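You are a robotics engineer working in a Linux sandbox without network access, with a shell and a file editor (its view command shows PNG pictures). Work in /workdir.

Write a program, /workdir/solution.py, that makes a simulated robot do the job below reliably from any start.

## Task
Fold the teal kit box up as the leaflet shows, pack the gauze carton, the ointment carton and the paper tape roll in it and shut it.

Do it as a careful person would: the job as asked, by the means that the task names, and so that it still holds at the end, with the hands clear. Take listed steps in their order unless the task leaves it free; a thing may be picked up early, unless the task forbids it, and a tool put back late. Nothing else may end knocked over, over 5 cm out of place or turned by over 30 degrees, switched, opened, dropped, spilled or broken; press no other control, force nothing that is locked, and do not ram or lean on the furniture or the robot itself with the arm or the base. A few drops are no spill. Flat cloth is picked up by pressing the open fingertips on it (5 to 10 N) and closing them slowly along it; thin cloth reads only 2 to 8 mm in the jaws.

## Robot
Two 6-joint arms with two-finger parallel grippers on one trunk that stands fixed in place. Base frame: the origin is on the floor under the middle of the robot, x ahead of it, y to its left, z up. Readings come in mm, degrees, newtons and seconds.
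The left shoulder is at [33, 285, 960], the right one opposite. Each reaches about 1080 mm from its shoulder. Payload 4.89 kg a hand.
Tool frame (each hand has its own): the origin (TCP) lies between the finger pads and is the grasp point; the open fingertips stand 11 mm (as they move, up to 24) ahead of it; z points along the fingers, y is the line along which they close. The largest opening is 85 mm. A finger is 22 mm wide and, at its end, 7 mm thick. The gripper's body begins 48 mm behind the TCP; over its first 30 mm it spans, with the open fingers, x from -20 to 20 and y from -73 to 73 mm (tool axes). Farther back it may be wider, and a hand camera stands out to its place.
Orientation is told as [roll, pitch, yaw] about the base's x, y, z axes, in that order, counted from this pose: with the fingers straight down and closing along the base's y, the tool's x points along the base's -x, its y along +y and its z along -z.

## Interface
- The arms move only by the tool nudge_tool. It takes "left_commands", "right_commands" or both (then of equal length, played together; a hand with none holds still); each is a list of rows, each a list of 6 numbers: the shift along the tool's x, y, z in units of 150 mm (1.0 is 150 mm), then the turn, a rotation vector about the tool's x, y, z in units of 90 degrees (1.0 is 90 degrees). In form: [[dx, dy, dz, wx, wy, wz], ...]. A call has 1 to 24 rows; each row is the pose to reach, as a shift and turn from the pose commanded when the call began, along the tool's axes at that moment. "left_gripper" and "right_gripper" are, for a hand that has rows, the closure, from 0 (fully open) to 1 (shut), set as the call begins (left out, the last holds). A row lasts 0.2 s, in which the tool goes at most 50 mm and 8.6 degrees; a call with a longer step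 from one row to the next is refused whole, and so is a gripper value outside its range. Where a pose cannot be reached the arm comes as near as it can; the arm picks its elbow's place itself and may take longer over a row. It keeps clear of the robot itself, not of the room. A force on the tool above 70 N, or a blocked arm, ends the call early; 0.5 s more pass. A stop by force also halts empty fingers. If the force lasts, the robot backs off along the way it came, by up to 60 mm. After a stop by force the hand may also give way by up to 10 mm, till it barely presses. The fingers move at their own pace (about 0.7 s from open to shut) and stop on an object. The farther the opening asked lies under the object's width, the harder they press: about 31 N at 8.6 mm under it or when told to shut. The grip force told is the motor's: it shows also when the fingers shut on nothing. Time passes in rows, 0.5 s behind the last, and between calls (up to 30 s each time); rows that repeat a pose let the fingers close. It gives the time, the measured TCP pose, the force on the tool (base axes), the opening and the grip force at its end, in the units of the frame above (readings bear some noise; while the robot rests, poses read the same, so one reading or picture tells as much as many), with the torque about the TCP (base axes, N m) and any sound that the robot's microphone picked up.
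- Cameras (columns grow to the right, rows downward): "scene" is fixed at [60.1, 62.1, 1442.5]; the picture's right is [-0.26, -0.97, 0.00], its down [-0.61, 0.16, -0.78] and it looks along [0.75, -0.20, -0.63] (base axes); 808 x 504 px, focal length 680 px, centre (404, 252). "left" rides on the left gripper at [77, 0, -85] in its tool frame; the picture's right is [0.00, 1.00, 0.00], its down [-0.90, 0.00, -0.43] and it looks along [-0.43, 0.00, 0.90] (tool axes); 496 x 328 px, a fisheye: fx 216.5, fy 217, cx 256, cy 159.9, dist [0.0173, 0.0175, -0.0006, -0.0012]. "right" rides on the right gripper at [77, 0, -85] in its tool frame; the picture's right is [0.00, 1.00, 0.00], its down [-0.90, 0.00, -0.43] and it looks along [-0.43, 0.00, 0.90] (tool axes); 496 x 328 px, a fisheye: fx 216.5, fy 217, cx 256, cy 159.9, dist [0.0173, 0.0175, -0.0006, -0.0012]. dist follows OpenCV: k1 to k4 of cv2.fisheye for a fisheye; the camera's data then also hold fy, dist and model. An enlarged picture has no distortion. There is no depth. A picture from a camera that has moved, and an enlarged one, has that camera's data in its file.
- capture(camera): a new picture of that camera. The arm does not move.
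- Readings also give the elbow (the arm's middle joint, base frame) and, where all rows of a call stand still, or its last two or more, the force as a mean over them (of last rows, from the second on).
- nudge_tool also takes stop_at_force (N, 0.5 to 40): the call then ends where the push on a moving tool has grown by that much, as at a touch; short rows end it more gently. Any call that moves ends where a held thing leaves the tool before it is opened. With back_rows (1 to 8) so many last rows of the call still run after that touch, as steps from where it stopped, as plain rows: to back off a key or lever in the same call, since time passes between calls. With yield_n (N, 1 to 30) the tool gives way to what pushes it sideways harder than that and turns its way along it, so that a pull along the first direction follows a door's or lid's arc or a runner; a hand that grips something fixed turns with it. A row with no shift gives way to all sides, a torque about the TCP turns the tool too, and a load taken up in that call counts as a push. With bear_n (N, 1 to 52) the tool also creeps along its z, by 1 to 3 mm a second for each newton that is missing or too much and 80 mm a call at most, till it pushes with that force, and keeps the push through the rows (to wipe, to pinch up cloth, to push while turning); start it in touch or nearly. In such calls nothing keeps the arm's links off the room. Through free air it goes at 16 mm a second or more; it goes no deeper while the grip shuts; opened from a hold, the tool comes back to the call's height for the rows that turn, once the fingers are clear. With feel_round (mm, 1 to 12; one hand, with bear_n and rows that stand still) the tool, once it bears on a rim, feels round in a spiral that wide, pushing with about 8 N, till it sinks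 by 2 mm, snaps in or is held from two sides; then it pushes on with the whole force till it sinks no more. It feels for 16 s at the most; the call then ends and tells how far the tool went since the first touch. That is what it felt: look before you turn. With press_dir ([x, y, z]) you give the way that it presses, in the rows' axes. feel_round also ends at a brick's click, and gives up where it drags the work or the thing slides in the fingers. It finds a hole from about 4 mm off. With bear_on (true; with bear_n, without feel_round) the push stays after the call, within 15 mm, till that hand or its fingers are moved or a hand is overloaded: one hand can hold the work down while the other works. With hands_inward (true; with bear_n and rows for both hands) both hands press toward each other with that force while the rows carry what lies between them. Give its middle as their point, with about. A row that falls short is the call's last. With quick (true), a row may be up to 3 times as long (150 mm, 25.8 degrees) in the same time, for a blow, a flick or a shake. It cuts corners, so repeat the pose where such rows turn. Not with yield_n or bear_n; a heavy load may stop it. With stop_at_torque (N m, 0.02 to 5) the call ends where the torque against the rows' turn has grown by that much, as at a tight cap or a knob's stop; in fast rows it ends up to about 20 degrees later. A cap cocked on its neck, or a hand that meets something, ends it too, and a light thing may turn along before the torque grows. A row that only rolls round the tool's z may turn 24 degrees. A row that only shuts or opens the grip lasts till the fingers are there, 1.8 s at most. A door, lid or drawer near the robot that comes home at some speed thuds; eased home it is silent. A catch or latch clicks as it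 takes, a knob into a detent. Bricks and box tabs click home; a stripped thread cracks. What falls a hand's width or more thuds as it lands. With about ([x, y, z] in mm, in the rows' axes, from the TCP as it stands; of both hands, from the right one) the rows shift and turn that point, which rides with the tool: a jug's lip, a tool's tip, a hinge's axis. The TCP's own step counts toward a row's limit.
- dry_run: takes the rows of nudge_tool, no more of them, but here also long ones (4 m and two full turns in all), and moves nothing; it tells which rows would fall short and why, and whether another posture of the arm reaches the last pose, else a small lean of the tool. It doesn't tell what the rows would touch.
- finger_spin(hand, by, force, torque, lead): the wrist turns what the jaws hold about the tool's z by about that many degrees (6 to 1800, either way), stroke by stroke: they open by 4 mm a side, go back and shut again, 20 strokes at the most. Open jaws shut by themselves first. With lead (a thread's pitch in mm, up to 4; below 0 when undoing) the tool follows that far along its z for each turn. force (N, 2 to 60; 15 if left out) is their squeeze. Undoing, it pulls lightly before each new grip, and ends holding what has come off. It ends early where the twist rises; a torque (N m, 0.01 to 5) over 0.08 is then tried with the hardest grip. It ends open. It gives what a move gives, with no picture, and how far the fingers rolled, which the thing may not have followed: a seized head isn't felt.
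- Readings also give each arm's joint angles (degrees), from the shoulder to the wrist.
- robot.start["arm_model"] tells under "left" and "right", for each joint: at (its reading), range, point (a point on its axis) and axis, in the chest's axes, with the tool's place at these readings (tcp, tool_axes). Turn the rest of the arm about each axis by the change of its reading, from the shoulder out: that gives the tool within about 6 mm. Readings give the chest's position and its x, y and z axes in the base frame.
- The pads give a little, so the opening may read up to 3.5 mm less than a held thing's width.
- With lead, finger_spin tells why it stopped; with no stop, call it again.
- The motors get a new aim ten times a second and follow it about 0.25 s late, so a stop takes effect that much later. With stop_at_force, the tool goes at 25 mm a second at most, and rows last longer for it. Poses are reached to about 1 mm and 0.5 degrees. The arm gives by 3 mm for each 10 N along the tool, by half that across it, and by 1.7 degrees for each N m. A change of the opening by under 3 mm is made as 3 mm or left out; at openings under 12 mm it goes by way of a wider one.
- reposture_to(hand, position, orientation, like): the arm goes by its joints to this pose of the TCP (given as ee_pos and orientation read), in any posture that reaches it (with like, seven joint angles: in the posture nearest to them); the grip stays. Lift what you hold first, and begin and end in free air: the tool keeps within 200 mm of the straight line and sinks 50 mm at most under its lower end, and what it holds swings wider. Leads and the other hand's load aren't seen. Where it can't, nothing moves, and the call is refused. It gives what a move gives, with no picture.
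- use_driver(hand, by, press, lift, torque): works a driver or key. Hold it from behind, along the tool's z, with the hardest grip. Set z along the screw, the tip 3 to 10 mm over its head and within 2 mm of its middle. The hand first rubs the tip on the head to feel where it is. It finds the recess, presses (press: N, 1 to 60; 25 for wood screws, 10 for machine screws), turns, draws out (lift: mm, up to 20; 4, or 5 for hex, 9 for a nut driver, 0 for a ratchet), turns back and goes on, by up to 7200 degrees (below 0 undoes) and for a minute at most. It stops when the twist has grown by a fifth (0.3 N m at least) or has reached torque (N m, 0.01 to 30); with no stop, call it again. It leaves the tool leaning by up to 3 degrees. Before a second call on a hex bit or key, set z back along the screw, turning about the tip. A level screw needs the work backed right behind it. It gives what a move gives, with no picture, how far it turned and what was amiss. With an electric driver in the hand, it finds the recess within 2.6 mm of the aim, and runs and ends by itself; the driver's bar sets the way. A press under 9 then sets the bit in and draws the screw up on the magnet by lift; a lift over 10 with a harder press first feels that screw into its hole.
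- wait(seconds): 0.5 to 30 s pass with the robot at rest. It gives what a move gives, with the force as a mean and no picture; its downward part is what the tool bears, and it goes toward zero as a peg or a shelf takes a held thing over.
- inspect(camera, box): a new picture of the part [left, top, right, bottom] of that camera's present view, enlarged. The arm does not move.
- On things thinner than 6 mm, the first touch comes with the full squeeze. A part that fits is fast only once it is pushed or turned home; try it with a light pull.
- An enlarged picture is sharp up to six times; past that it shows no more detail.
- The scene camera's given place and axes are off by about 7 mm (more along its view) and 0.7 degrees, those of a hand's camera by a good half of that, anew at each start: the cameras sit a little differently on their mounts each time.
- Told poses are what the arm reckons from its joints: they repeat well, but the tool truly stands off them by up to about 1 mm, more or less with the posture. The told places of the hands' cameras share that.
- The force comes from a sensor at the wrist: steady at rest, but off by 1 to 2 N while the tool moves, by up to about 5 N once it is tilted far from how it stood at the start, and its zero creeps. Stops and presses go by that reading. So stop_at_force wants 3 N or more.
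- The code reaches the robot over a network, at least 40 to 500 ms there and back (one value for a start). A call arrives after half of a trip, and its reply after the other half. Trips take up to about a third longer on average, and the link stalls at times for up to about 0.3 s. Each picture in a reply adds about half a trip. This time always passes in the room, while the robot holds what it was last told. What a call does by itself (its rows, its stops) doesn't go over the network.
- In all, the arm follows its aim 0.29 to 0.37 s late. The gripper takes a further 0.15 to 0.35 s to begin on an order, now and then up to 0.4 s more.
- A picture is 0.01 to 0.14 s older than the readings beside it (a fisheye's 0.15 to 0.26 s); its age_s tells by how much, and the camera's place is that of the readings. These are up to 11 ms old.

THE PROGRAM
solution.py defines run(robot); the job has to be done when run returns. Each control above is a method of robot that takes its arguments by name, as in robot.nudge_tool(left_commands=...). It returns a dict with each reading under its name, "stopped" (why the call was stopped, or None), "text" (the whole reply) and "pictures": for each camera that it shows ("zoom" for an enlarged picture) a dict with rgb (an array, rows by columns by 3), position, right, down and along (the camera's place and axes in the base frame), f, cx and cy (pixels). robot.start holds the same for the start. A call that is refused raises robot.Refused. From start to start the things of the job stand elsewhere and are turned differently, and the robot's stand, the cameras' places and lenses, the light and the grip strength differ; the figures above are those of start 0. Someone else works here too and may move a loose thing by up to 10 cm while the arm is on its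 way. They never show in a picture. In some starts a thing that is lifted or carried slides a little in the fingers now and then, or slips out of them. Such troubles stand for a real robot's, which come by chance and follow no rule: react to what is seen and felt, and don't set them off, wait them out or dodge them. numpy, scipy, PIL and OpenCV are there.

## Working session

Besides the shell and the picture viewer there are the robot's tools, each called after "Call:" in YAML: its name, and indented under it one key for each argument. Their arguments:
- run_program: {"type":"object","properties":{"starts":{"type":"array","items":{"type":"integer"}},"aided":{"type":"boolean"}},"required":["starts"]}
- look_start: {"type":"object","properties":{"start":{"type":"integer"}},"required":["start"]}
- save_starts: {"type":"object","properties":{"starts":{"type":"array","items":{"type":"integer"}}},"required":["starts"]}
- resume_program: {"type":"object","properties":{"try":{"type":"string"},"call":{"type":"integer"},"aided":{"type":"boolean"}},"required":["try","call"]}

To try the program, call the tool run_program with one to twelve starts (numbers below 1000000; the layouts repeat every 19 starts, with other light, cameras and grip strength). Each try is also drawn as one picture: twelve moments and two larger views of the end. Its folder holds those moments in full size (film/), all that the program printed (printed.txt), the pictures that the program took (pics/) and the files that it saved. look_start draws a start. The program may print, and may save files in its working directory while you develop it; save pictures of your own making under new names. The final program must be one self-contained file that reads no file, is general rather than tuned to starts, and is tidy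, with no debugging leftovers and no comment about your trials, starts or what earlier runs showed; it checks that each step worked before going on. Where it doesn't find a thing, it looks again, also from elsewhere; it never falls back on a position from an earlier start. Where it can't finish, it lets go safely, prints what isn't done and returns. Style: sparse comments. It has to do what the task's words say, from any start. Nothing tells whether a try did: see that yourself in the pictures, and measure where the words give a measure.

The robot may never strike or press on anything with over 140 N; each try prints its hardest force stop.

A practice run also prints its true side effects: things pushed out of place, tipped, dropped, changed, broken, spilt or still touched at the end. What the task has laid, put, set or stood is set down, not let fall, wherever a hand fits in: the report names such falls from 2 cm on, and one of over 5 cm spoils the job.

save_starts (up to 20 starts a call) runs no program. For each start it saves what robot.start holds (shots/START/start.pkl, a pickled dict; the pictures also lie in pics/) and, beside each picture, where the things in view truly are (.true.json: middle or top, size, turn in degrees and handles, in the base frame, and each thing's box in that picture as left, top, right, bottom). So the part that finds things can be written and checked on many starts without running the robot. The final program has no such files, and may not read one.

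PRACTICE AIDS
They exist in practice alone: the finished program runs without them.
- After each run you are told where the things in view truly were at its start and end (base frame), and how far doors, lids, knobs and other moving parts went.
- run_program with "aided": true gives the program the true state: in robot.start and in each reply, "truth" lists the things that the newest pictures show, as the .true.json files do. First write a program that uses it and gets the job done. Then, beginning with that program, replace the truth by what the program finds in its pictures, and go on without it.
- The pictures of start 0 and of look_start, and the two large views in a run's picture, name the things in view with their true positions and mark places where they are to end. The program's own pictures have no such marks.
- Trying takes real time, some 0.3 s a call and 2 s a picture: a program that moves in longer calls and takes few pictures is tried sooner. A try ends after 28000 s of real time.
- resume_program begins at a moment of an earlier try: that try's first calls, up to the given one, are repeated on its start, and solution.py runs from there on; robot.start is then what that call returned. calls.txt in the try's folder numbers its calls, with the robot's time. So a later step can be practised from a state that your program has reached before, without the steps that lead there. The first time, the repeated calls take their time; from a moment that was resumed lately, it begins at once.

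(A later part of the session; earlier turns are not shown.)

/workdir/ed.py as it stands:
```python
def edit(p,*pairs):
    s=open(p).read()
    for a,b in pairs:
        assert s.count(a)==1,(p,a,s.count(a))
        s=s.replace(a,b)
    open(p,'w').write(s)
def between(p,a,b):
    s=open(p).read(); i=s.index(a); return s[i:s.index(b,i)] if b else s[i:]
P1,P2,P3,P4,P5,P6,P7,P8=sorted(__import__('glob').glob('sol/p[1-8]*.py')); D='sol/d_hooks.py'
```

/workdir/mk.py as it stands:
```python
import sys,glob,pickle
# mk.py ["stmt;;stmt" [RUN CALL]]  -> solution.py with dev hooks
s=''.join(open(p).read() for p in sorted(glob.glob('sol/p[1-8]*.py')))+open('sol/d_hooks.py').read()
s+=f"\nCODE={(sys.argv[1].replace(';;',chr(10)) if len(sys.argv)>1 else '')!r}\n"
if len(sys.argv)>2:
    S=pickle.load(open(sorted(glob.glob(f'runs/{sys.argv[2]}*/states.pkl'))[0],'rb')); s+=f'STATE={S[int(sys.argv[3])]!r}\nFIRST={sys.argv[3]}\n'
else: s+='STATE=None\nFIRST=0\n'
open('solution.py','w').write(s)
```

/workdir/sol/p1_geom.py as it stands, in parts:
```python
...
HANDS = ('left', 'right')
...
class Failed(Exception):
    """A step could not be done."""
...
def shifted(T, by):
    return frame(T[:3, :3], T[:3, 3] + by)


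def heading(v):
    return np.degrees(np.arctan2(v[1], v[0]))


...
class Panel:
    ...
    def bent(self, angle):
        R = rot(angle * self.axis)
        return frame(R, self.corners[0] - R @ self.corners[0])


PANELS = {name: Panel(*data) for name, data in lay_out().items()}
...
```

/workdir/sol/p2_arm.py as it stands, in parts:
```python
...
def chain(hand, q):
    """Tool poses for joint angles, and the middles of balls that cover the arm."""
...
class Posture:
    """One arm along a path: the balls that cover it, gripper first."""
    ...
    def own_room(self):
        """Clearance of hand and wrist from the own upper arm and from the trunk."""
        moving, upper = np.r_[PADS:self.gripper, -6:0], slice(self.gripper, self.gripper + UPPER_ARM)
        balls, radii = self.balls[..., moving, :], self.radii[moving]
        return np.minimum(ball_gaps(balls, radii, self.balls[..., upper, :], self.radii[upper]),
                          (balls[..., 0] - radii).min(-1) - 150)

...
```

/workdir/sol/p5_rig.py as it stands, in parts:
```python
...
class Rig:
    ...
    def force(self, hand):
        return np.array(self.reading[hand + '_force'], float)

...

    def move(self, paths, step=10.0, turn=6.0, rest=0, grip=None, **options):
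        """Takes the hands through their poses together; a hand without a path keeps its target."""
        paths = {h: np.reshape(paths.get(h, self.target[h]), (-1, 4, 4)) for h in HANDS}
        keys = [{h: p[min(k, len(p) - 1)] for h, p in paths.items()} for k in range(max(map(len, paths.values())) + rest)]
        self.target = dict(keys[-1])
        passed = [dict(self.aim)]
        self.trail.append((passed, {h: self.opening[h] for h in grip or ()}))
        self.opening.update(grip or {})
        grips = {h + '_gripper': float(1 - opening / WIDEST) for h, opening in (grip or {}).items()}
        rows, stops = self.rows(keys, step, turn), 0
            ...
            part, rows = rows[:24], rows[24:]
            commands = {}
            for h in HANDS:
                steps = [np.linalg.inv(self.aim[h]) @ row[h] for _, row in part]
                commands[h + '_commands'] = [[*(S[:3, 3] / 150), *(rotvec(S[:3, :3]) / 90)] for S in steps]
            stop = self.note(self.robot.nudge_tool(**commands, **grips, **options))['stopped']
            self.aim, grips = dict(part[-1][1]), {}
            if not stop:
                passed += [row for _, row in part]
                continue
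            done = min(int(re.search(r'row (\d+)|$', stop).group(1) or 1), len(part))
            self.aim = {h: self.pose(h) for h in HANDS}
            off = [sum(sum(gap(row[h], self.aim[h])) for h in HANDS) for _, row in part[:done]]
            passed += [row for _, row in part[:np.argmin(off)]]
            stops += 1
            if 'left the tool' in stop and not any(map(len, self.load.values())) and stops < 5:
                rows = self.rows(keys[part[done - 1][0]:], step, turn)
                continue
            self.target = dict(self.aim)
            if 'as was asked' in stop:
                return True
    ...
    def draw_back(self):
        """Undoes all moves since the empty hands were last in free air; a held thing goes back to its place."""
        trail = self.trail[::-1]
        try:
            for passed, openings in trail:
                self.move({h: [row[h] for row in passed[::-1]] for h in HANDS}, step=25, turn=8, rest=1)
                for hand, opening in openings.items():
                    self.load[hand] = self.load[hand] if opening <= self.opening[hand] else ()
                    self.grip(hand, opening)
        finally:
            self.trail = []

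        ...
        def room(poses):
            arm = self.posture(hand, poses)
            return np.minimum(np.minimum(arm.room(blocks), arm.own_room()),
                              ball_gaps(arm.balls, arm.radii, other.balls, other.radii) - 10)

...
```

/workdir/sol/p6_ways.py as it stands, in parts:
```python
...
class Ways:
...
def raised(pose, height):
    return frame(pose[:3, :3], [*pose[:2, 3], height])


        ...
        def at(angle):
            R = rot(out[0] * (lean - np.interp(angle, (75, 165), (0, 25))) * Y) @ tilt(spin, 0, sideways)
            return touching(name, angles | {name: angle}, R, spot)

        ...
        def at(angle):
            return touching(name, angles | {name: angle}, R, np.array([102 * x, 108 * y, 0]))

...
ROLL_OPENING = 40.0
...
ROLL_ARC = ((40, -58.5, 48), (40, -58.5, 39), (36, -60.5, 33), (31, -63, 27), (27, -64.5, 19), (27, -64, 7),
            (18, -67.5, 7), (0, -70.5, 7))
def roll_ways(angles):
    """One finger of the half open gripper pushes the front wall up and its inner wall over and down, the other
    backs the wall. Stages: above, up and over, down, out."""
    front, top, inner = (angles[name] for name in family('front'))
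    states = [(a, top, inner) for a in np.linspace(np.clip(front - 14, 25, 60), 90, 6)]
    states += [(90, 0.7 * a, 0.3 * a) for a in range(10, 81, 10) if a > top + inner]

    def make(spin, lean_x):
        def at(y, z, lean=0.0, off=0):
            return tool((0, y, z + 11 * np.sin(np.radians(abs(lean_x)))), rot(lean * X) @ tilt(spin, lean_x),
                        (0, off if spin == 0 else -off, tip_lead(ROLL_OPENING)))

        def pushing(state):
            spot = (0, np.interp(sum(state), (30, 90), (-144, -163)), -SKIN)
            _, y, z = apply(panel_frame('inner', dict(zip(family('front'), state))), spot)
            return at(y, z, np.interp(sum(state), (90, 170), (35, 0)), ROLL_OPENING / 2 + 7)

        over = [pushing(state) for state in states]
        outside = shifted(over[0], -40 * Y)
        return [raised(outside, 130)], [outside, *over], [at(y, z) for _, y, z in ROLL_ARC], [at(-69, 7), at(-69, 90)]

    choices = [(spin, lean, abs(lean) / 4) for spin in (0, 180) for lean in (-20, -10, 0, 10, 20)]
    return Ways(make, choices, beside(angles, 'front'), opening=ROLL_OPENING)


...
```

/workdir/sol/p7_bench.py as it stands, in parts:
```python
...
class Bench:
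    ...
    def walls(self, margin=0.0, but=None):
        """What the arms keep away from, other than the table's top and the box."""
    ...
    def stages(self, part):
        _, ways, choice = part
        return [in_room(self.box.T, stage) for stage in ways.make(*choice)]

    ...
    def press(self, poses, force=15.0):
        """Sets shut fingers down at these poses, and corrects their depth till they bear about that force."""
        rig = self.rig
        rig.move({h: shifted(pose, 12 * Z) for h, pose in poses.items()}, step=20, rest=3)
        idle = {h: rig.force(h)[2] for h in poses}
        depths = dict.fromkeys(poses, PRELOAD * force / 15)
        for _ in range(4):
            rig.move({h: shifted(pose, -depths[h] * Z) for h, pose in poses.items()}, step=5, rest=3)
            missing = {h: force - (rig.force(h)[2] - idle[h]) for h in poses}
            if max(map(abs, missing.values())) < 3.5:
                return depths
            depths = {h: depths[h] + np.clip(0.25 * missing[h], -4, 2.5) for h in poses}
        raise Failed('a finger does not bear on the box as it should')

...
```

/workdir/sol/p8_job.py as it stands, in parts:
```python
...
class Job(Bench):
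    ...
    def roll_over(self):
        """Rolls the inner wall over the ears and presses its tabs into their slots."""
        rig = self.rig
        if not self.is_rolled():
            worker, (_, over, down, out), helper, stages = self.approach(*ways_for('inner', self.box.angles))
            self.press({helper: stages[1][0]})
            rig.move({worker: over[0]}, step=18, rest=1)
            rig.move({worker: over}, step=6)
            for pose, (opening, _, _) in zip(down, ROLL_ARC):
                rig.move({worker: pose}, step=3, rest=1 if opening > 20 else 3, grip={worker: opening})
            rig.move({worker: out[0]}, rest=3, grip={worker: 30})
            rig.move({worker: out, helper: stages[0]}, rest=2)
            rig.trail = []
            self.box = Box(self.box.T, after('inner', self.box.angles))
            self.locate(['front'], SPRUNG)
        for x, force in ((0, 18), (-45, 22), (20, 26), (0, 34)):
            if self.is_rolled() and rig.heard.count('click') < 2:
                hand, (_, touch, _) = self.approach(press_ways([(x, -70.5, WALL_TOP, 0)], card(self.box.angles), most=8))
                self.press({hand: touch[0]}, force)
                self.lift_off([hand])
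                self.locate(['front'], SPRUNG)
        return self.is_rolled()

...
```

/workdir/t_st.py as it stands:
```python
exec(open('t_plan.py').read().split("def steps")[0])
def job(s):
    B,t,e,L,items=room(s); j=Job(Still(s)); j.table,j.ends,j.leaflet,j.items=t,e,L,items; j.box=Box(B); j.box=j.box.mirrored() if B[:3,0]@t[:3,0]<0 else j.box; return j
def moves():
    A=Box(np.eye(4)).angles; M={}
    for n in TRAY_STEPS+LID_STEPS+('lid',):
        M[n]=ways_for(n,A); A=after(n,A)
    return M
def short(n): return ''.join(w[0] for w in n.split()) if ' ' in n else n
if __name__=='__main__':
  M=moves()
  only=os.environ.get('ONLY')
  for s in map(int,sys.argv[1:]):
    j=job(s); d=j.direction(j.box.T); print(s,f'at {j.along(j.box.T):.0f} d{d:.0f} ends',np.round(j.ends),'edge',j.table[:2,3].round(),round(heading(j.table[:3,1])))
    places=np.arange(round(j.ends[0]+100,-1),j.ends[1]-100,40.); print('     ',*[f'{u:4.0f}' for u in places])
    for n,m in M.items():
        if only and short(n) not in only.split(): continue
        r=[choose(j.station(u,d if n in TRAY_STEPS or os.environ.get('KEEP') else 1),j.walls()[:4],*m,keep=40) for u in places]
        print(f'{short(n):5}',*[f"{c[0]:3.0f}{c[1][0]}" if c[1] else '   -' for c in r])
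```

```bash
cd /workdir && cat runs/040_start1/log.txt | cut -c1-200
```

```text
 297 see -44,-44,0.4 err [0.7 0.3] 0.4 0.91/646 sd0.7 front=47(49)
#297 roll_over
   plan r[0,0] l[0,42,3,240,0,30]
 303 see -44,-44,0.5 err [1.1 0.3] 0.4 0.89/506 sd0.2
   force 312 [-1.   1.4 11.3] [-2.8 -8.6 39.6]
   force 313 [ 0.2  0.9 10.4] [-9.  -9.  55.9]
  STOP 314 stopped in row 4 (right hand): the force on the tool passed its limit 
 TROUBLE 314 Failed stopped in row 4 (right hand): the force on the tool passed its limit  in persist roll_over move
   force 315 [-0.4  2.1 12.6] [ -5.6 -11.3  61.9]
   force 317 [-1.8  2.3 13.5] [  3.2 -15.7  44.8]
 332 see -44,-44,0.6 err [0.3 0.1] 0.5 0.91/482 sd0.2
#332 roll_over
   plan r[0,0] l[0,42,3,240,0,30]
 337 see -44,-44,0.5 err [ 0.2 -0.1] 0.5 0.91/488 sd0.3
   force 346 [-0.3  0.7 11.2] [-7.5 -6.1 37.4]
   force 347 [ 0.7  0.4 10.5] [-14.6  -1.9  51.9]
  STOP 353 stopped in row 14 (right hand): the held thing left the tool; the comm
 357 see -44,-35,0.4 err [ 29.3 -28.4] 0.3 0.28/459 sd1.5 front=96(40) top=83(51) inner=97(32)
 368 see1 -43,-76,0.3 err [ 0.2 -0. ] 0.3 0.90/865 sd0.5 front=40(40) top=58(51) inner=24(32) nfe=82(90) nbe=87(95) ffe=82(91) fbe=99(94)
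#368 roll_over
   plan r[0,0] l[0,42,3,240,0,30]
 374 see -44,-76,0.6 err [0.8 0.8] 0.6 0.80/422 sd0.3 top=57(51) inner=24(32) nfe=82(90) nbe=88(95) ffe=82(91)
  STOP 386 stopped in row 6 (right hand): the held thing left the tool; the comma
 394 see -44,-81,0.9 err [0.8 1.2] -0.2 0.88/426 sd0.7 front=48(49) nbe=88(95)
#394 roll_over
   plan r[0,0] l[0,42,3,240,0,30]
 400 see -44,-81,0.8 err [0.9 0.7] -0.2 0.84/477 sd0.3 nbe=89(95)
   force 409 [-1.3  2.3 12.7] [-7.1 -4.6 39. ]
   force 410 [ 0.2  1.2 11.7] [-14.1  -1.   54. ]
  STOP 416 stopped in row 15 (right hand): the held thing left the tool; the comm
 420 see -43,-87,1.1 err [ 8.3 -7.3] 0.0 0.35/436 sd1.7 front=81(41) top=83(57) inner=97(35) nbe=89(95)
 435 see1 -42,-98,0.8 err [-0.  -0.2] -0.2 0.92/1066 sd0.6 front=39(41) top=66(57) inner=29(35) nfe=89(94) ffe=82(90)
#435 roll_over
   plan r[0,0] l[0,42,3,240,0,30]
 441 see -43,-98,1.0 err [0.3 0.2] -0.1 0.74/501 sd0.3 top=64(57) inner=28(35) nfe=89(94) ffe=82(90)
   force 450 [-1.1  1.6 12. ] [-2.4 -9.8 38.7]
   force 451 [-1.4  2.  11.9] [ -0.1 -11.3  35.4]
  STOP 457 stopped in row 14 (right hand): the held thing left the tool; the comm
 461 see -43,-94,1.2 err [0.  0.6] 0.1 0.91/438 sd0.7 front=51(52)
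#461 roll_over
   plan r[0,0] l[0,42,3,240,0,30]
 467 see -43,-94,1.2 err [0.2 0.7] 0.2 0.86/489 sd0.2
   force 476 [-1.1  0.4 12. ] [-3.1 -9.1 39.8]
   force 477 [-0.8 -0.3 11.3] [-5.8 -7.3 53.8]
   force 479 [-1.   0.3 11.4] [-5.9 -5.5 36.6]
   force 480 [-0.6  0.  11.8] [-12.2   1.2  36.1]
  STOP 481 stopped in row 5 (right hand): the held thing left the tool; the comma
  STOP 482 stopped in row 4 (right hand): the held thing left the tool; the comma
 488 see -51,-92,3.1 err [ 0.1 11.5] 2.1 0.13/435 sd2.5 front=40(85) top=51(40) inner=31(98)
  STOP 489 stopped in row 7 (right hand): the held thing left the tool; the comma
   489 heard: thud
   490 heard: thud
 504 see1 141,-94,43.2 err [-110.8  231.7] -143.8 0.01/580 sd30.0 front=90(54) top=83(55) inner=97(58) nbe=71(95) fs=58(87) ffe=122(88) fbe=59(37)
 519 see2 -46,-91,4.3 err [ 23.1 362.3] 177.3 0.02/920 sd30.0 front=46(54) top=30(55) inner=18(58) ns=122(89) nbe=55(95) fs=50(87) ffe=50(88) fbe=67(37)
 TROUBLE 519 Failed the box was not found again in persist roll_over locate
 522 see -43,-94,1.2 err [ 19.2 361.7] 174.2 0.00/668 sd30.0 front=90(54) top=83(55) inner=97(58) fbe=91(37)
 537 see1 -43,-94,1.2 err [ 19.2 361.7] 174.2 0.00/868 sd30.0 front=98(54) top=83(55) inner=89(58) nbe=71(95) fs=50(87) fbe=67(37)
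 552 see2 -43,-94,1.2 err [ 19.2 361.7] 174.2 0.00/863 sd30.0 front=98(54) top=83(55) inner=81(58) nbe=55(95) fs=50(87) fbe=67(37)
Traceback (most recent call last):
  File "solution.py", line 1978, in persist
    if action(*names):
       ~~~~~~^^^^^^^^
  File "solution.py", line 2123, in g
    return f(self,*a,**k)
  File "solution.py", line 1814, in roll_over
    self.locate(['front'], SPRUNG)
    ~~~~~~~~~~~^^^^^^^^^^^^^^^^^^^
  File "solution.py", line 1485, in locate
    raise Failed('the box was not found again')
<run_path>.Failed: the box was not found again

During handling of the above exception, another exception occurred:

Traceback (most recent call last):
  File "solution.py", line 2135, in run
    try: exec(CODE,globals()|{'j':j,'robot':r})
         ~~~~^^^^^^^^^^^^^^^^^^^^^^^^^^^^^^^^^^
  File "<string>", line 3, in <module>
  File "solution.py", line 1984, in persist
    self.locate()
    ~~~~~~~~~~~^^
  File "solution.py", line 1485, in locate
    raise Failed('the box was not found again')
<run_path>.Failed: the box was not found again

# 552 end {'front': 54, 'top': 55, 'inner': 58, 'back': 1, 'lid': 0, 'flap': 0, 'ns': 87, 'nfe': 88, 'nbe': 37, 'nw': 0, 'fs': 89, 'ffe': 89, 'fbe': 95, 'fw': 0}
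```

```bash
cd /workdir && python - <<'EOF'
from ed import *
edit(P6,('''    """One finger of the half open gripper pushes the front wall up and its inner wall over and down, the other
    backs the wall. Stages: above, up and over, down, out."""''','''    """One finger of the half open gripper pushes the front wall up and its inner wall over and down, the other
    backs the wall. A wall that is bent over already is taken between both. Stages: above, up and over, down, out."""'''),
('''        over = [pushing(state) for state in states]
        outside = shifted(over[0], -40 * Y)
        return [raised(outside, 130)], [outside, *over], [at(y, z) for _, y, z in ROLL_ARC], [at(-69, 7), at(-69, 90)]
''','''        down = [at(y, z) for _, y, z in ROLL_ARC]
        if top + inner < 45:
            over = [pushing(state) for state in states]
            outside = shifted(over[0], -40 * Y)
        else:
            down[0] = at(-59.5, 39)
            over = [PANELS['front'].bent(a - 90) @ down[0] for a in np.linspace(min(front, 60), 90, 6)]
            outside = shifted(over[0], -40 * over[0][:3, 2])
        return [raised(outside, 130)], [outside, *over], down, [at(-69, 7), at(-69, 90)]
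'''))
edit(P8,("            rig.move({worker: out, helper: stages[0]}, rest=2)\n","            rig.move({worker: out})\n            rig.move({helper: stages[0]}, step=15, rest=2)\n"))
edit(P5,("def move(self, paths, step=10.0, turn=6.0, rest=0, grip=None, **options):","def move(self, paths, step=10.0, turn=6.0, rest=0, grip=None, most=36.0, **options):"),
('''"""Takes the hands through their poses together; a hand without a path keeps its target."""''','''"""Takes the hands through their poses together, with no more than the most force; a hand without a path
        keeps its target. Tells whether it ended at a touch."""'''),
('''                passed += [row for _, row in part]
                continue''','''                passed += [row for _, row in part]
                if max(np.linalg.norm(self.force(h)) for h in HANDS) > most:
                    self.target = dict(self.aim)
                    raise Failed('a hand met something hard')
                continue'''),
("for h in HANDS}, step=25, turn=8, rest=1)","for h in HANDS}, step=25, turn=8, rest=1, most=np.inf)"))
edit(P7,("for h, pose in poses.items()}, step=5, rest=3)","for h, pose in poses.items()}, step=5, rest=3, most=force + 25)"))
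EOF
grep -n "force" runs/03[2-5]*start0/log.txt | head; python mk.py "j.box=Box(j.box.T,after('inner',j.box.angles));;j.locate(['front'],SPRUNG);;j.roll_over()" 036_start1 291
```

```text
grep: runs/03[2-5]*start0/log.txt: No such file or directory
```

Call:
resume_program:
  try: "036_start1"
  call: 291
  aided: true

```text
start 1: the program ran to its end; ended at 838 s after 22 calls; force stops 0; side effects: w kit is still touched; w kit front is still touched; w kit inner is still touched; picture: runs/041_start1/film.png
truly, at the start (base frame, mm): teal kit box middle [726.0, -142.0, 741.0], turned 52.0 degrees; gauze carton middle [911.0, -460.0, 751.0], turned 143.0 degrees; teal kit box inside top [725.0, -141.0, 743.0], turned 52.0 degrees; ointment carton middle [1048.0, -430.0, 750.0], turned -166.0 degrees; paper tape roll middle [417.0, 70.0, 749.0], turned 71.0 degrees; teal kit box lid flap middle [507.0, 32.0, 741.0], turned to 0.0 degrees (shut 90.0, open 0.0); teal kit box right lid wing middle [639.0, 61.0, 741.0], turned to 0.0 degrees (shut 90.0, open 0.0); teal kit box lid middle [576.0, -23.0, 741.0], turned to 0.0 degrees (shut 90.0, open 0.0); teal kit box back wall middle [649.0, -81.0, 741.0], turned to -0.0 degrees (shut 90.0, open 0.0); teal kit box left lid wing middle [509.0, -104.0, 741.0], turned to 0.0 degrees (shut 90.0, open 0.0); teal kit box right back ear middle [721.0, 9.0, 741.0], turned to 0.0 degrees (shut 90.0, open 0.0); teal kit box left front ear middle [733.0, -294.0, 741.0], turned to -0.0 degrees (shut 90.0, open 0.0); teal kit box left back ear middle [578.0, -172.0, 741.0], turned to 0.0 degrees (shut 90.0, open 0.0); teal kit box left side middle [655.0, -232.0, 741.0], turned to 0.0 degrees (shut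 90.0, open 0.0); teal kit box right side middle [798.0, -51.0, 741.0], turned to 0.0 degrees (shut 90.0, open 0.0); leaflet middle [952.0, 31.0, 873.0], turned -45.0 degrees
truly, at the end (base frame, mm): teal kit box middle [577.0, -168.0, 741.0], turned 45.0 degrees; gauze carton middle [911.0, -460.0, 751.0], turned 143.0 degrees; teal kit box inside top [576.0, -166.0, 743.0], turned 45.0 degrees; ointment carton middle [1048.0, -430.0, 750.0], turned -166.0 degrees; paper tape roll middle [551.0, 250.0, 749.0], turned -63.0 degrees; teal kit box wall top middle [630.0, -220.0, 792.0], turned to 53.2 degrees (shut 90.0, open 0.0); teal kit box inner wall middle [613.0, -203.0, 786.0], turned to 61.1 degrees (shut 90.0, open 0.0); teal kit box front wall middle [631.0, -221.0, 766.0], turned to 85.3 degrees (shut 90.0, open 0.0); teal kit box back wall middle [507.0, -98.0, 741.0], turned to 0.0 degrees (shut 90.0, open 0.0); teal kit box right back ear middle [573.0, -74.0, 764.0], turned to 94.0 degrees (shut 90.0, open 0.0); teal kit box left back ear middle [483.0, -166.0, 766.0], turned to 95.4 degrees (shut 90.0, open 0.0); teal kit box right front ear middle [664.0, -165.0, 764.0], turned to 111.0 degrees (shut 90.0, open 0.0); teal kit box right side middle [640.0, -103.0, 766.0], turned to 92.1 degrees (shut 90.0, open 0.0); teal kit box left side middle [512.0, -233.0, 766.0], turned to 88.7 degrees (shut 90.0, open 0.0); teal kit box lid middle [441.0, -33.0, 742.0], turned to -0.0 degrees (shut 90.0, open 0.0); teal kit box right lid wing middle [513.0, 44.0, 742.0], turned to 0.1 degrees (shut 90.0, open 0.0)
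truly, parts that move: teal kit box lid flap turns from 90 (shut) to 0 (open) degrees: 0 at the start, 0 to 0 on the way, 0 at the end; teal kit box right lid wing turns from 90 (shut) to 0 (open) degrees: 0 at the start, 0 to 0.1 on the way, 0.1 at the end; teal kit box lid turns from 90 (shut) to 0 (open) degrees: 0 at the start, 0 to 0 on the way, -0 at the end; teal kit box back wall turns from 90 (shut) to 0 (open) degrees: -0 at the start, -0 to -0 on the way, 0 at the end; teal kit box left lid wing turns from 90 (shut) to 0 (open) degrees: 0 at the start, 0 to 0 on the way, 0 at the end; teal kit box right back ear turns from 90 (shut) to 0 (open) degrees: 0 at the start, 0 to 94 on the way, 94 at the end; teal kit box left front ear turns from 90 (shut) to 0 (open) degrees: -0 at the start, -0 to 95.7 on the way, 95.7 at the end; teal kit box left back ear turns from 90 (shut) to 0 (open) degrees: 0 at the start, 0 to 95.4 on the way, 95.4 at the end
e 2134, in g
    return f(self,*a,**k)
  File "solution.py", line 1819, in roll_over
    rig.move({worker: pose}, step=3, rest=1 if opening > 20 else 3, grip={worker: opening})
    ~~~~~~~~^^^^^^^^^^^^^^^^^^^^^^^^^^^^^^^^^^^^^^^^^^^^^^^^^^^^^^^^^^^^^^^^^^^^^^^^^^^^^^^
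  File "solution.py", line 822, in move
    raise Failed('a hand met something hard')
<run_path>.Failed: a hand met something hard
```

```bash
cd /workdir && cat runs/041_start1/log.txt | cut -c1-200 | head -30
```

```text
 297 see -44,-44,0.5 err [0.7 0.3] 0.4 0.91/646 sd0.8 front=48(49)
#297 roll_over
   plan r[0,0] l[0,42,3,240,0,30]
 303 see -44,-44,0.4 err [1.  0.3] 0.4 0.95/449 sd0.2
   force 312 [-0.3  0.6 10.7] [-14.    3.5  38.7]
Traceback (most recent call last):
  File "solution.py", line 2146, in run
    try: exec(CODE,globals()|{'j':j,'robot':r})
         ~~~~^^^^^^^^^^^^^^^^^^^^^^^^^^^^^^^^^^
  File "<string>", line 3, in <module>
  File "solution.py", line 2134, in g
    return f(self,*a,**k)
  File "solution.py", line 1819, in roll_over
    rig.move({worker: pose}, step=3, rest=1 if opening > 20 else 3, grip={worker: opening})
    ~~~~~~~~^^^^^^^^^^^^^^^^^^^^^^^^^^^^^^^^^^^^^^^^^^^^^^^^^^^^^^^^^^^^^^^^^^^^^^^^^^^^^^^
  File "solution.py", line 822, in move
    raise Failed('a hand met something hard')
<run_path>.Failed: a hand met something hard

# 312 end {'front': 85, 'top': 53, 'inner': 61, 'back': 0, 'lid': 0, 'ns': 92, 'nfe': 111, 'nbe': 94, 'nw': 0, 'fs': 89, 'ffe': 96, 'fbe': 95, 'fw': 0}
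```

```bash
cd /workdir && python - <<'EOF'
from ed import *
edit(P6,('''            down[0] = at(-59.5, 39)
            over = [PANELS['front'].bent(a - 90) @ down[0] for a in np.linspace(min(front, 60), 90, 6)]
''','''            down[0] = at(-57.5, 42)
            over = [PANELS['front'].bent(a - 90) @ at(-77, 42, np.clip(a - 42, 0, 24), -ROLL_OPENING / 2)
                    for a in np.linspace(min(front, 60), 90, 6)]
'''))
EOF
python mk.py "j.box=Box(j.box.T,after('inner',j.box.angles));;j.locate(['front'],SPRUNG);;j.roll_over()" 036_start1 291
```

```text
(no output)
```

Call:
resume_program:
  try: "036_start1"
  call: 291
  aided: true

```text
start 1: the program ran to its end; ended at 883 s after 44 calls; force stops 0; side effects: none; picture: runs/042_start1/film.png
truly, at the start (base frame, mm): teal kit box middle [726.0, -142.0, 741.0], turned 52.0 degrees; gauze carton middle [911.0, -460.0, 751.0], turned 143.0 degrees; teal kit box inside top [725.0, -141.0, 743.0], turned 52.0 degrees; ointment carton middle [1048.0, -430.0, 750.0], turned -166.0 degrees; paper tape roll middle [417.0, 70.0, 749.0], turned 71.0 degrees; teal kit box lid flap middle [507.0, 32.0, 741.0], turned to 0.0 degrees (shut 90.0, open 0.0); teal kit box right lid wing middle [639.0, 61.0, 741.0], turned to 0.0 degrees (shut 90.0, open 0.0); teal kit box lid middle [576.0, -23.0, 741.0], turned to 0.0 degrees (shut 90.0, open 0.0); teal kit box back wall middle [649.0, -81.0, 741.0], turned to -0.0 degrees (shut 90.0, open 0.0); teal kit box left lid wing middle [509.0, -104.0, 741.0], turned to 0.0 degrees (shut 90.0, open 0.0); teal kit box right back ear middle [721.0, 9.0, 741.0], turned to 0.0 degrees (shut 90.0, open 0.0); teal kit box left front ear middle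 [733.0, -294.0, 741.0], turned to -0.0 degrees (shut 90.0, open 0.0); teal kit box left back ear middle [578.0, -172.0, 741.0], turned to 0.0 degrees (shut 90.0, open 0.0); teal kit box left side middle [655.0, -232.0, 741.0], turned to 0.0 degrees (shut 90.0, open 0.0); teal kit box right side middle [798.0, -51.0, 741.0], turned to 0.0 degrees (shut 90.0, open 0.0); leaflet middle [952.0, 31.0, 873.0], turned -45.0 degrees
truly, at the end (base frame, mm): teal kit box middle [577.0, -168.0, 742.0], turned 45.0 degrees; gauze carton middle [911.0, -460.0, 751.0], turned 143.0 degrees; teal kit box inside top [576.0, -167.0, 743.0], turned 45.0 degrees; paper tape roll middle [551.0, 250.0, 749.0], turned -63.0 degrees; teal kit box wall top middle [627.0, -218.0, 790.0], turned to 82.2 degrees (shut 90.0, open 0.0); teal kit box inner wall middle [625.0, -215.0, 767.0], turned to 96.9 degrees (shut 90.0, open 0.0); teal kit box front wall middle [630.0, -220.0, 766.0], turned to 89.5 degrees (shut 90.0, open 0.0); teal kit box left side middle [512.0, -233.0, 766.0], turned to 89.6 degrees (shut 90.0, open 0.0); teal kit box right side middle [642.0, -102.0, 766.0], turned to 88.8 degrees (shut 90.0, open 0.0); teal kit box left back ear middle [483.0, -166.0, 766.0], turned to 95.3 degrees (shut 90.0, open 0.0); teal kit box right back ear middle [574.0, -73.0, 766.0], turned to 94.0 degrees (shut 90.0, open 0.0); teal kit box back wall middle [507.0, -99.0, 742.0], turned to -0.1 degrees (shut 90.0, open 0.0); teal kit box lid middle [441.0, -33.0, 741.0], turned to 0.0 degrees (shut 90.0, open 0.0); teal kit box left lid wing middle [365.0, -106.0, 742.0], turned to 0.0 degrees (shut 90.0, open 0.0); teal kit box right lid wing middle [513.0, 44.0, 742.0], turned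 to 0.1 degrees (shut 90.0, open 0.0); teal kit box lid flap middle [378.0, 29.0, 742.0], turned to 0.0 degrees (shut 90.0, open 0.0)
truly, parts that move: teal kit box lid flap turns from 90 (shut) to 0 (open) degrees: 0 at the start, 0 to 0 on the way, 0 at the end; teal kit box right lid wing turns from 90 (shut) to 0 (open) degrees: 0 at the start, 0 to 0.1 on the way, 0.1 at the end; teal kit box lid turns from 90 (shut) to 0 (open) degrees: 0 at the start, 0 to 0 on the way, 0 at the end; teal kit box back wall turns from 90 (shut) to 0 (open) degrees: -0 at the start, -0.8 to -0 on the way, -0.1 at the end; teal kit box left lid wing turns from 90 (shut) to 0 (open) degrees: 0 at the start, 0 to 0 on the way, 0 at the end; teal kit box right back ear turns from 90 (shut) to 0 (open) degrees: 0 at the start, 0 to 94 on the way, 94 at the end; teal kit box left front ear turns from 90 (shut) to 0 (open) degrees: -0 at the start, -0 to 89.7 on the way, 89.6 at the end; teal kit box left back ear turns from 90 (shut) to 0 (open) degrees: 0 at the start, 0 to 95.4 on the way, 95.3 at the end
```

```bash
cd /workdir && cat runs/042_start1/log.txt | cut -c1-200 | grep -v "^  File\|^    [a-z~]" | head -30
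```

```text
 297 see -44,-44,0.5 err [0.7 0.3] 0.4 0.91/646 sd0.8 front=48(49)
#297 roll_over
   plan r[0,0] l[0,42,3,240,0,30]
 303 see -44,-44,0.4 err [0.9 0.1] 0.3 0.94/454 sd0.2
 322 see -44,-44,0.4 err [0.4 0.1] 0.3 0.89/457 sd0.3 front=89(90)
   plan l[0,-70,51,0,0,0]
 327 see -44,-44,0.3 err [0.1 0.1] 0.3 0.91/519 sd0.2
   329 heard: click, click
 335 see -44,-44,0.4 err [0.2 0.7] 0.3 0.86/570 sd0.4 front=88(90)
# 335 end {'front': 90, 'top': 82, 'inner': 97, 'back': 0, 'lid': 0, 'ns': 89, 'nfe': 90, 'nbe': 94, 'nw': 0, 'fs': 90, 'ffe': 90, 'fbe': 95, 'fw': 0}
```

```bash
cd /workdir
cat t_plan.py | head -30; cat t_sv.py; for s in 2 7 9; do head -5 runs/036_start$s/log.txt | cut -c1-200; done; grep -n "TROUBLE\|STOP\|room\|stations" runs/036_start12/log.txt | cut -c1-200 | head -20
```

```text
exec(open('tb.py').read())
def room(s):
    f=f'/tmp/room{s}.pkl'
    if not os.path.exists(f):
        rig,V,b=first(s); t=find_edge(b,V); T=truth(s); t[2,3]=740; b.T[2,3]=740
        items={n:frame(rot(T[n]['yaw']*Z),[*T[n]['centre'][:2],740]) for n in SIZES}
        e=find_ends(t,V,np.vstack([b.corners()]+[P[:3,3] for P in items.values()]))
        e[0]=e[1]-990
        pickle.dump((b.T,t,e,find_leaflet(t,V),items),open(f,'wb'))
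    return pickle.load(open(f,'rb'))
def steps():
    A=dict.fromkeys(NAMES[1:],0.); S={}
    def T(n,f):
        t0=time.time(); S[n]=f(); print(n,[len(w.choices) for w in S[n] if w],round(time.time()-t0,1),end='; ')
    T('fs',lambda:(flip_ways(A,'far side',160,0),seesaw_ways(A,'far side',160,0))); A=A|{'far side':88,'far front ear':-26,'far back ear':-26}
    T('ns',lambda:(flip_ways(A,'near side',160,0),press_ways(on_card((0,0,0),(-20,0,1)),swept(A,'near side',155)))); A=A|{'near side':88,'near front ear':-26,'near back ear':-26}
    for e in ('far back','near back','far front','near front'):
        n=e+' ear'; sx=-1 if 'far' in e else 1; sy=1 if 'back' in e else -1
        T(e,lambda:(ear_ways(A,n,156),press_ways(on_card((-10*sx,-20*sy,0),(-35*sx,-35*sy,1.5)),swept(A,n,156)))); A=A|{n:92}
    T('fw',lambda:(lift_ways(A,'front',90),press_ways(on_card((10,-10,0),(0,25,1)),swept(A,'front',90)))); A=A|{'front':48}
    T('ro',lambda:(roll_ways(A),press_ways(on_card((0,25,0),(0,45,1)),swept(A,'front',90)))); A=A|{'front':90,'top':90,'inner':90}
    T('bw',lambda:(lift_ways(A,'back',90),press_ways(on_card((10,5,0),(0,-20,1)),swept(A,'back',90)))); A=A|{'back':30}
    B=A|{'back':0}
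    T('fg',lambda:(flip_ways(B,'far wing',166,204),seesaw_ways(A,'far wing',166,204))); A=B|{'far wing':98}
    T('ng',lambda:(flip_ways(A,'near wing',166,204),press_ways(on_card((0,204,0),(-20,200,1)),swept(A,'near wing',166)))); A=A|{'near wing':98}
    T('fl',lambda:(lift_ways(A,'flap',115),press_ways(on_card((0,215,0),(-10,190,1)),swept(A,'flap',115)))); A=A|{'flap':58}
    T('sh',lambda:(shut_ways(A),guide_ways(A)))
    print(); return S
if __name__=='__main__':
    S=steps()
exec(open('t_fit.py').read().split("if __name__")[0])
def survey(run):
    import glob
    V=[]
    for d in pickle.load(open(glob.glob(f'runs/{run}/views.pkl')[0],'rb')):
        v=View.__new__(View); v.__dict__=dict(d,rgb=d['rgb'].astype(np.float32)); V.append(v)
    return V
def sheet(I,cols,w,name='/tmp/a.png'):
    I=[cv2.resize(np.clip(i,0,255).astype(np.uint8),(w,int(w*.64)),interpolation=cv2.INTER_AREA) for i in I]
    while len(I)%cols: I.append(I[0]*0)
    cv2.imwrite(name,np.vstack([np.hstack(I[k:k+cols]) for k in range(0,len(I),cols)])[:,:,::-1])
if __name__=='__main__':
    sheet([v.rgb for r in ('031_start0','031_start2') for v in survey(r)[3:10]],4,400)
#3 let_go
# 4 end {'front': 0, 'top': 0, 'inner': 0, 'ns': 0, 'nfe': 0, 'nbe': 0, 'fs': 0, 'ffe': 0}
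#14 let_go
# 15 end {'front': 0, 'top': 0, 'inner': 0, 'back': 0, 'lid': 0, 'ns': 0, 'nfe': 0, 'nbe': 0, 'nw': 0, 'fs': 0, 'ffe': 0, 'fbe': 0, 'fw': 0}
#13 let_go
# 13 end {'front': 0, 'top': 0, 'inner': 0, 'back': 0, 'lid': 0, 'ns': 0, 'nfe': 0, 'nbe': 0, 'nw': 0, 'fs': 0, 'ffe': 0, 'fbe': 0, 'fw': 0}
2:#32 plan_stations
3:room: edge [681.4  96.  739.6] 0.0 ends [-491.  494.] leaflet [-352.   15.    0.] box [-156.  -41.    0.] {'g': [-287.0, 383.0], 'o': [-144.0, 326.0], 'p': [-323.0, -288.0]}
7:stations fs:-61 ns:-61 ffe:-61 nfe:-61 fbe:-61 nbe:-61 front:-61 inner:-61 back:-127 fw:-127 nw:-127 flap:-127 lid:-127 d 1.0
28: TROUBLE 104 NoWay no free way for the left hand in fold locate better_pictures travel
54: TROUBLE 222 NoWay no free way for the left hand in fold locate better_pictures travel
67:  STOP 277 stopped in row 6 (right hand): the held thing left the tool; the comma
86:  STOP 345 stopped in row 10 (left hand): the arm was blocked (forearm on somethi
87: TROUBLE 345 Failed stopped in row 10 (left hand): the arm was blocked (forearm on somethi in persist crease fold move
92:  STOP 356 stopped in row 10 (left hand): the arm was blocked (forearm on somethi
93: TROUBLE 356 Failed stopped in row 10 (left hand): the arm was blocked (forearm on somethi in persist crease fold move
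98:  STOP 366 stopped in row 10 (left hand): the arm was blocked (forearm on somethi
99: TROUBLE 366 Failed stopped in row 10 (left hand): the arm was blocked (forearm on somethi in persist crease fold move
104:  STOP 378 stopped in row 10 (left hand): the arm was blocked (forearm on somethi
105: TROUBLE 378 Failed stopped in row 10 (left hand): the arm was blocked (forearm on somethi in persist crease fold move
110:  STOP 389 stopped in row 10 (left hand): the arm was blocked (forearm on somethi
111: TROUBLE 389 Failed stopped in row 10 (left hand): the arm was blocked (forearm on somethi in persist crease fold move
116:  STOP 400 stopped in row 11 (left hand): the arm was blocked (forearm on somethi
117: TROUBLE 400 Failed stopped in row 11 (left hand): the arm was blocked (forearm on somethi in persist crease fold move
```

```bash
cd /workdir && export OMP_NUM_THREADS=1 && cat > /tmp/t.py <<'EOF'
exec(open('t_st.py').read().rsplit("if __name__",1)[0])
C=[(p,s,e) for p in (-15,-35,-55,0) for s,e in ((-8,92),(-25,108),(-40,120))]
for h in ('left',):
  print([ (c,chain(h,np.array([*c,c[1]+c[2],90,0.]))[0][:3,3].round().tolist()) for c in C])
for s in range(19):
    j=job(s); out=[]
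    for h in HANDS:
        P=np.array([chain(h,np.array([*c,c[1]+c[2],90,0.]))[0] for c in C]); a=Posture(h,P,0)
        out.append(np.minimum(a.room(j.walls(),0),999))
    print(s,'AB'[int(abs(heading(j.table[:3,0])-180)%180<10 or abs(heading(j.table[:3,0]))>170)],j.table[:2,3].round(),*[f'{v:4.0f}' for v in out[0]],'|',*[f'{v:4.0f}' for v in out[1][:3]])
print(a.own_room())
EOF
python /tmp/t.py
```

```text
[((-15, -8, 92), [511.0, 402.0, 1180.0]), ((-15, -25, 108), [394.0, 371.0, 1151.0]), ((-15, -40, 120), [300.0, 346.0, 1112.0]), ((-35, -8, 92), [490.0, 557.0, 1180.0]), ((-35, -25, 108), [390.0, 488.0, 1151.0]), ((-35, -40, 120), [311.0, 432.0, 1112.0]), ((-55, -8, 92), [417.0, 696.0, 1180.0]), ((-55, -25, 108), [347.0, 597.0, 1151.0]), ((-55, -40, 120), [292.0, 518.0, 1112.0]), ((0, -8, 92), [491.0, 286.0, 1180.0]), ((0, -25, 108), [369.0, 286.0, 1151.0]), ((0, -40, 120), [273.0, 286.0, 1112.0])]
0 A [ 647. -162.]  168  246  308   74  175  236   26  141  193  249  317  375 |  421  500  500
1 A [ 574. -232.]   80  166  220  -19   96  154  -65   51  117  167  229  283 |  390  438  438
2 A [664. 194.]  179  179  179   82  152  179  -19   68  122  179  179  179 |  500  500  500
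3 A [ 586. -382.]  -22   72  130 -123   -4   77 -170  -50   32   67  137  182 |  407  500  500
4 A [ 638. -289.]   76  162  215  -25   90  148  -73   43  112  165  224  278 |  419  488  488
5 A [ 557. -279.]   31  123  174  -70   46  113 -117    3   84  120  184  234 |  412  439  439
6 A [694. 145.]  130  130  130   33  103  130  -68   21   78  130  130  130 |  500  500  500
7 A [ 576. -303.]   27  119  171  -74   42  110 -121   -1   79  116  180  230 |  420  447  447
8 A [ 681. -332.]   80  166  219  -20   95  152  -67   49  115  168  228  282 |  408  500  500
9 A [ 563. -359.]  -21   74  131 -122   -2   79 -168  -49   34   69  138  184 |  410  500  500
10 A [ 662. -177.]  170  248  310   76  177  239   30  144  196  251  319  377 |  399  500  500
11 A [ 585. -237.]   80  166  219  -20   95  152  -67   49  115  168  228  282 |  401  500  500
12 A [679.  95.]   78   78   78  -19   51   78 -119  -19   35   78   78   78 |  500  500  500
13 A [ 637. -291.]   78  164  218  -22   93  151  -68   47  115  166  227  281 |  417  500  500
14 A [661. 143.]  133  133  133   34  105  133  -68   22   79  133  133  133 |  500  500  500
15 A [ 660. -174.]  173  250  312   79  180  242   33  147  199  253  322  380 |  404  500  500
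16 A [ 554. -358.]  -10   87  142 -106   13   90 -148  -29   51   83  149  198 |  396  498  498
17 A [ 665. -316.]   80  166  219  -20   95  153  -66   49  116  168  229  283 |  420  500  500
18 A [670.  94.]   75   75   75  -21   49   75 -120  -21   33   75   75   75 |  500  500  500
[203.6  86.5  -6.8 199.5 100.2  21.  154.8  85.3  29.9 179.7  58.5 -38.1]
```

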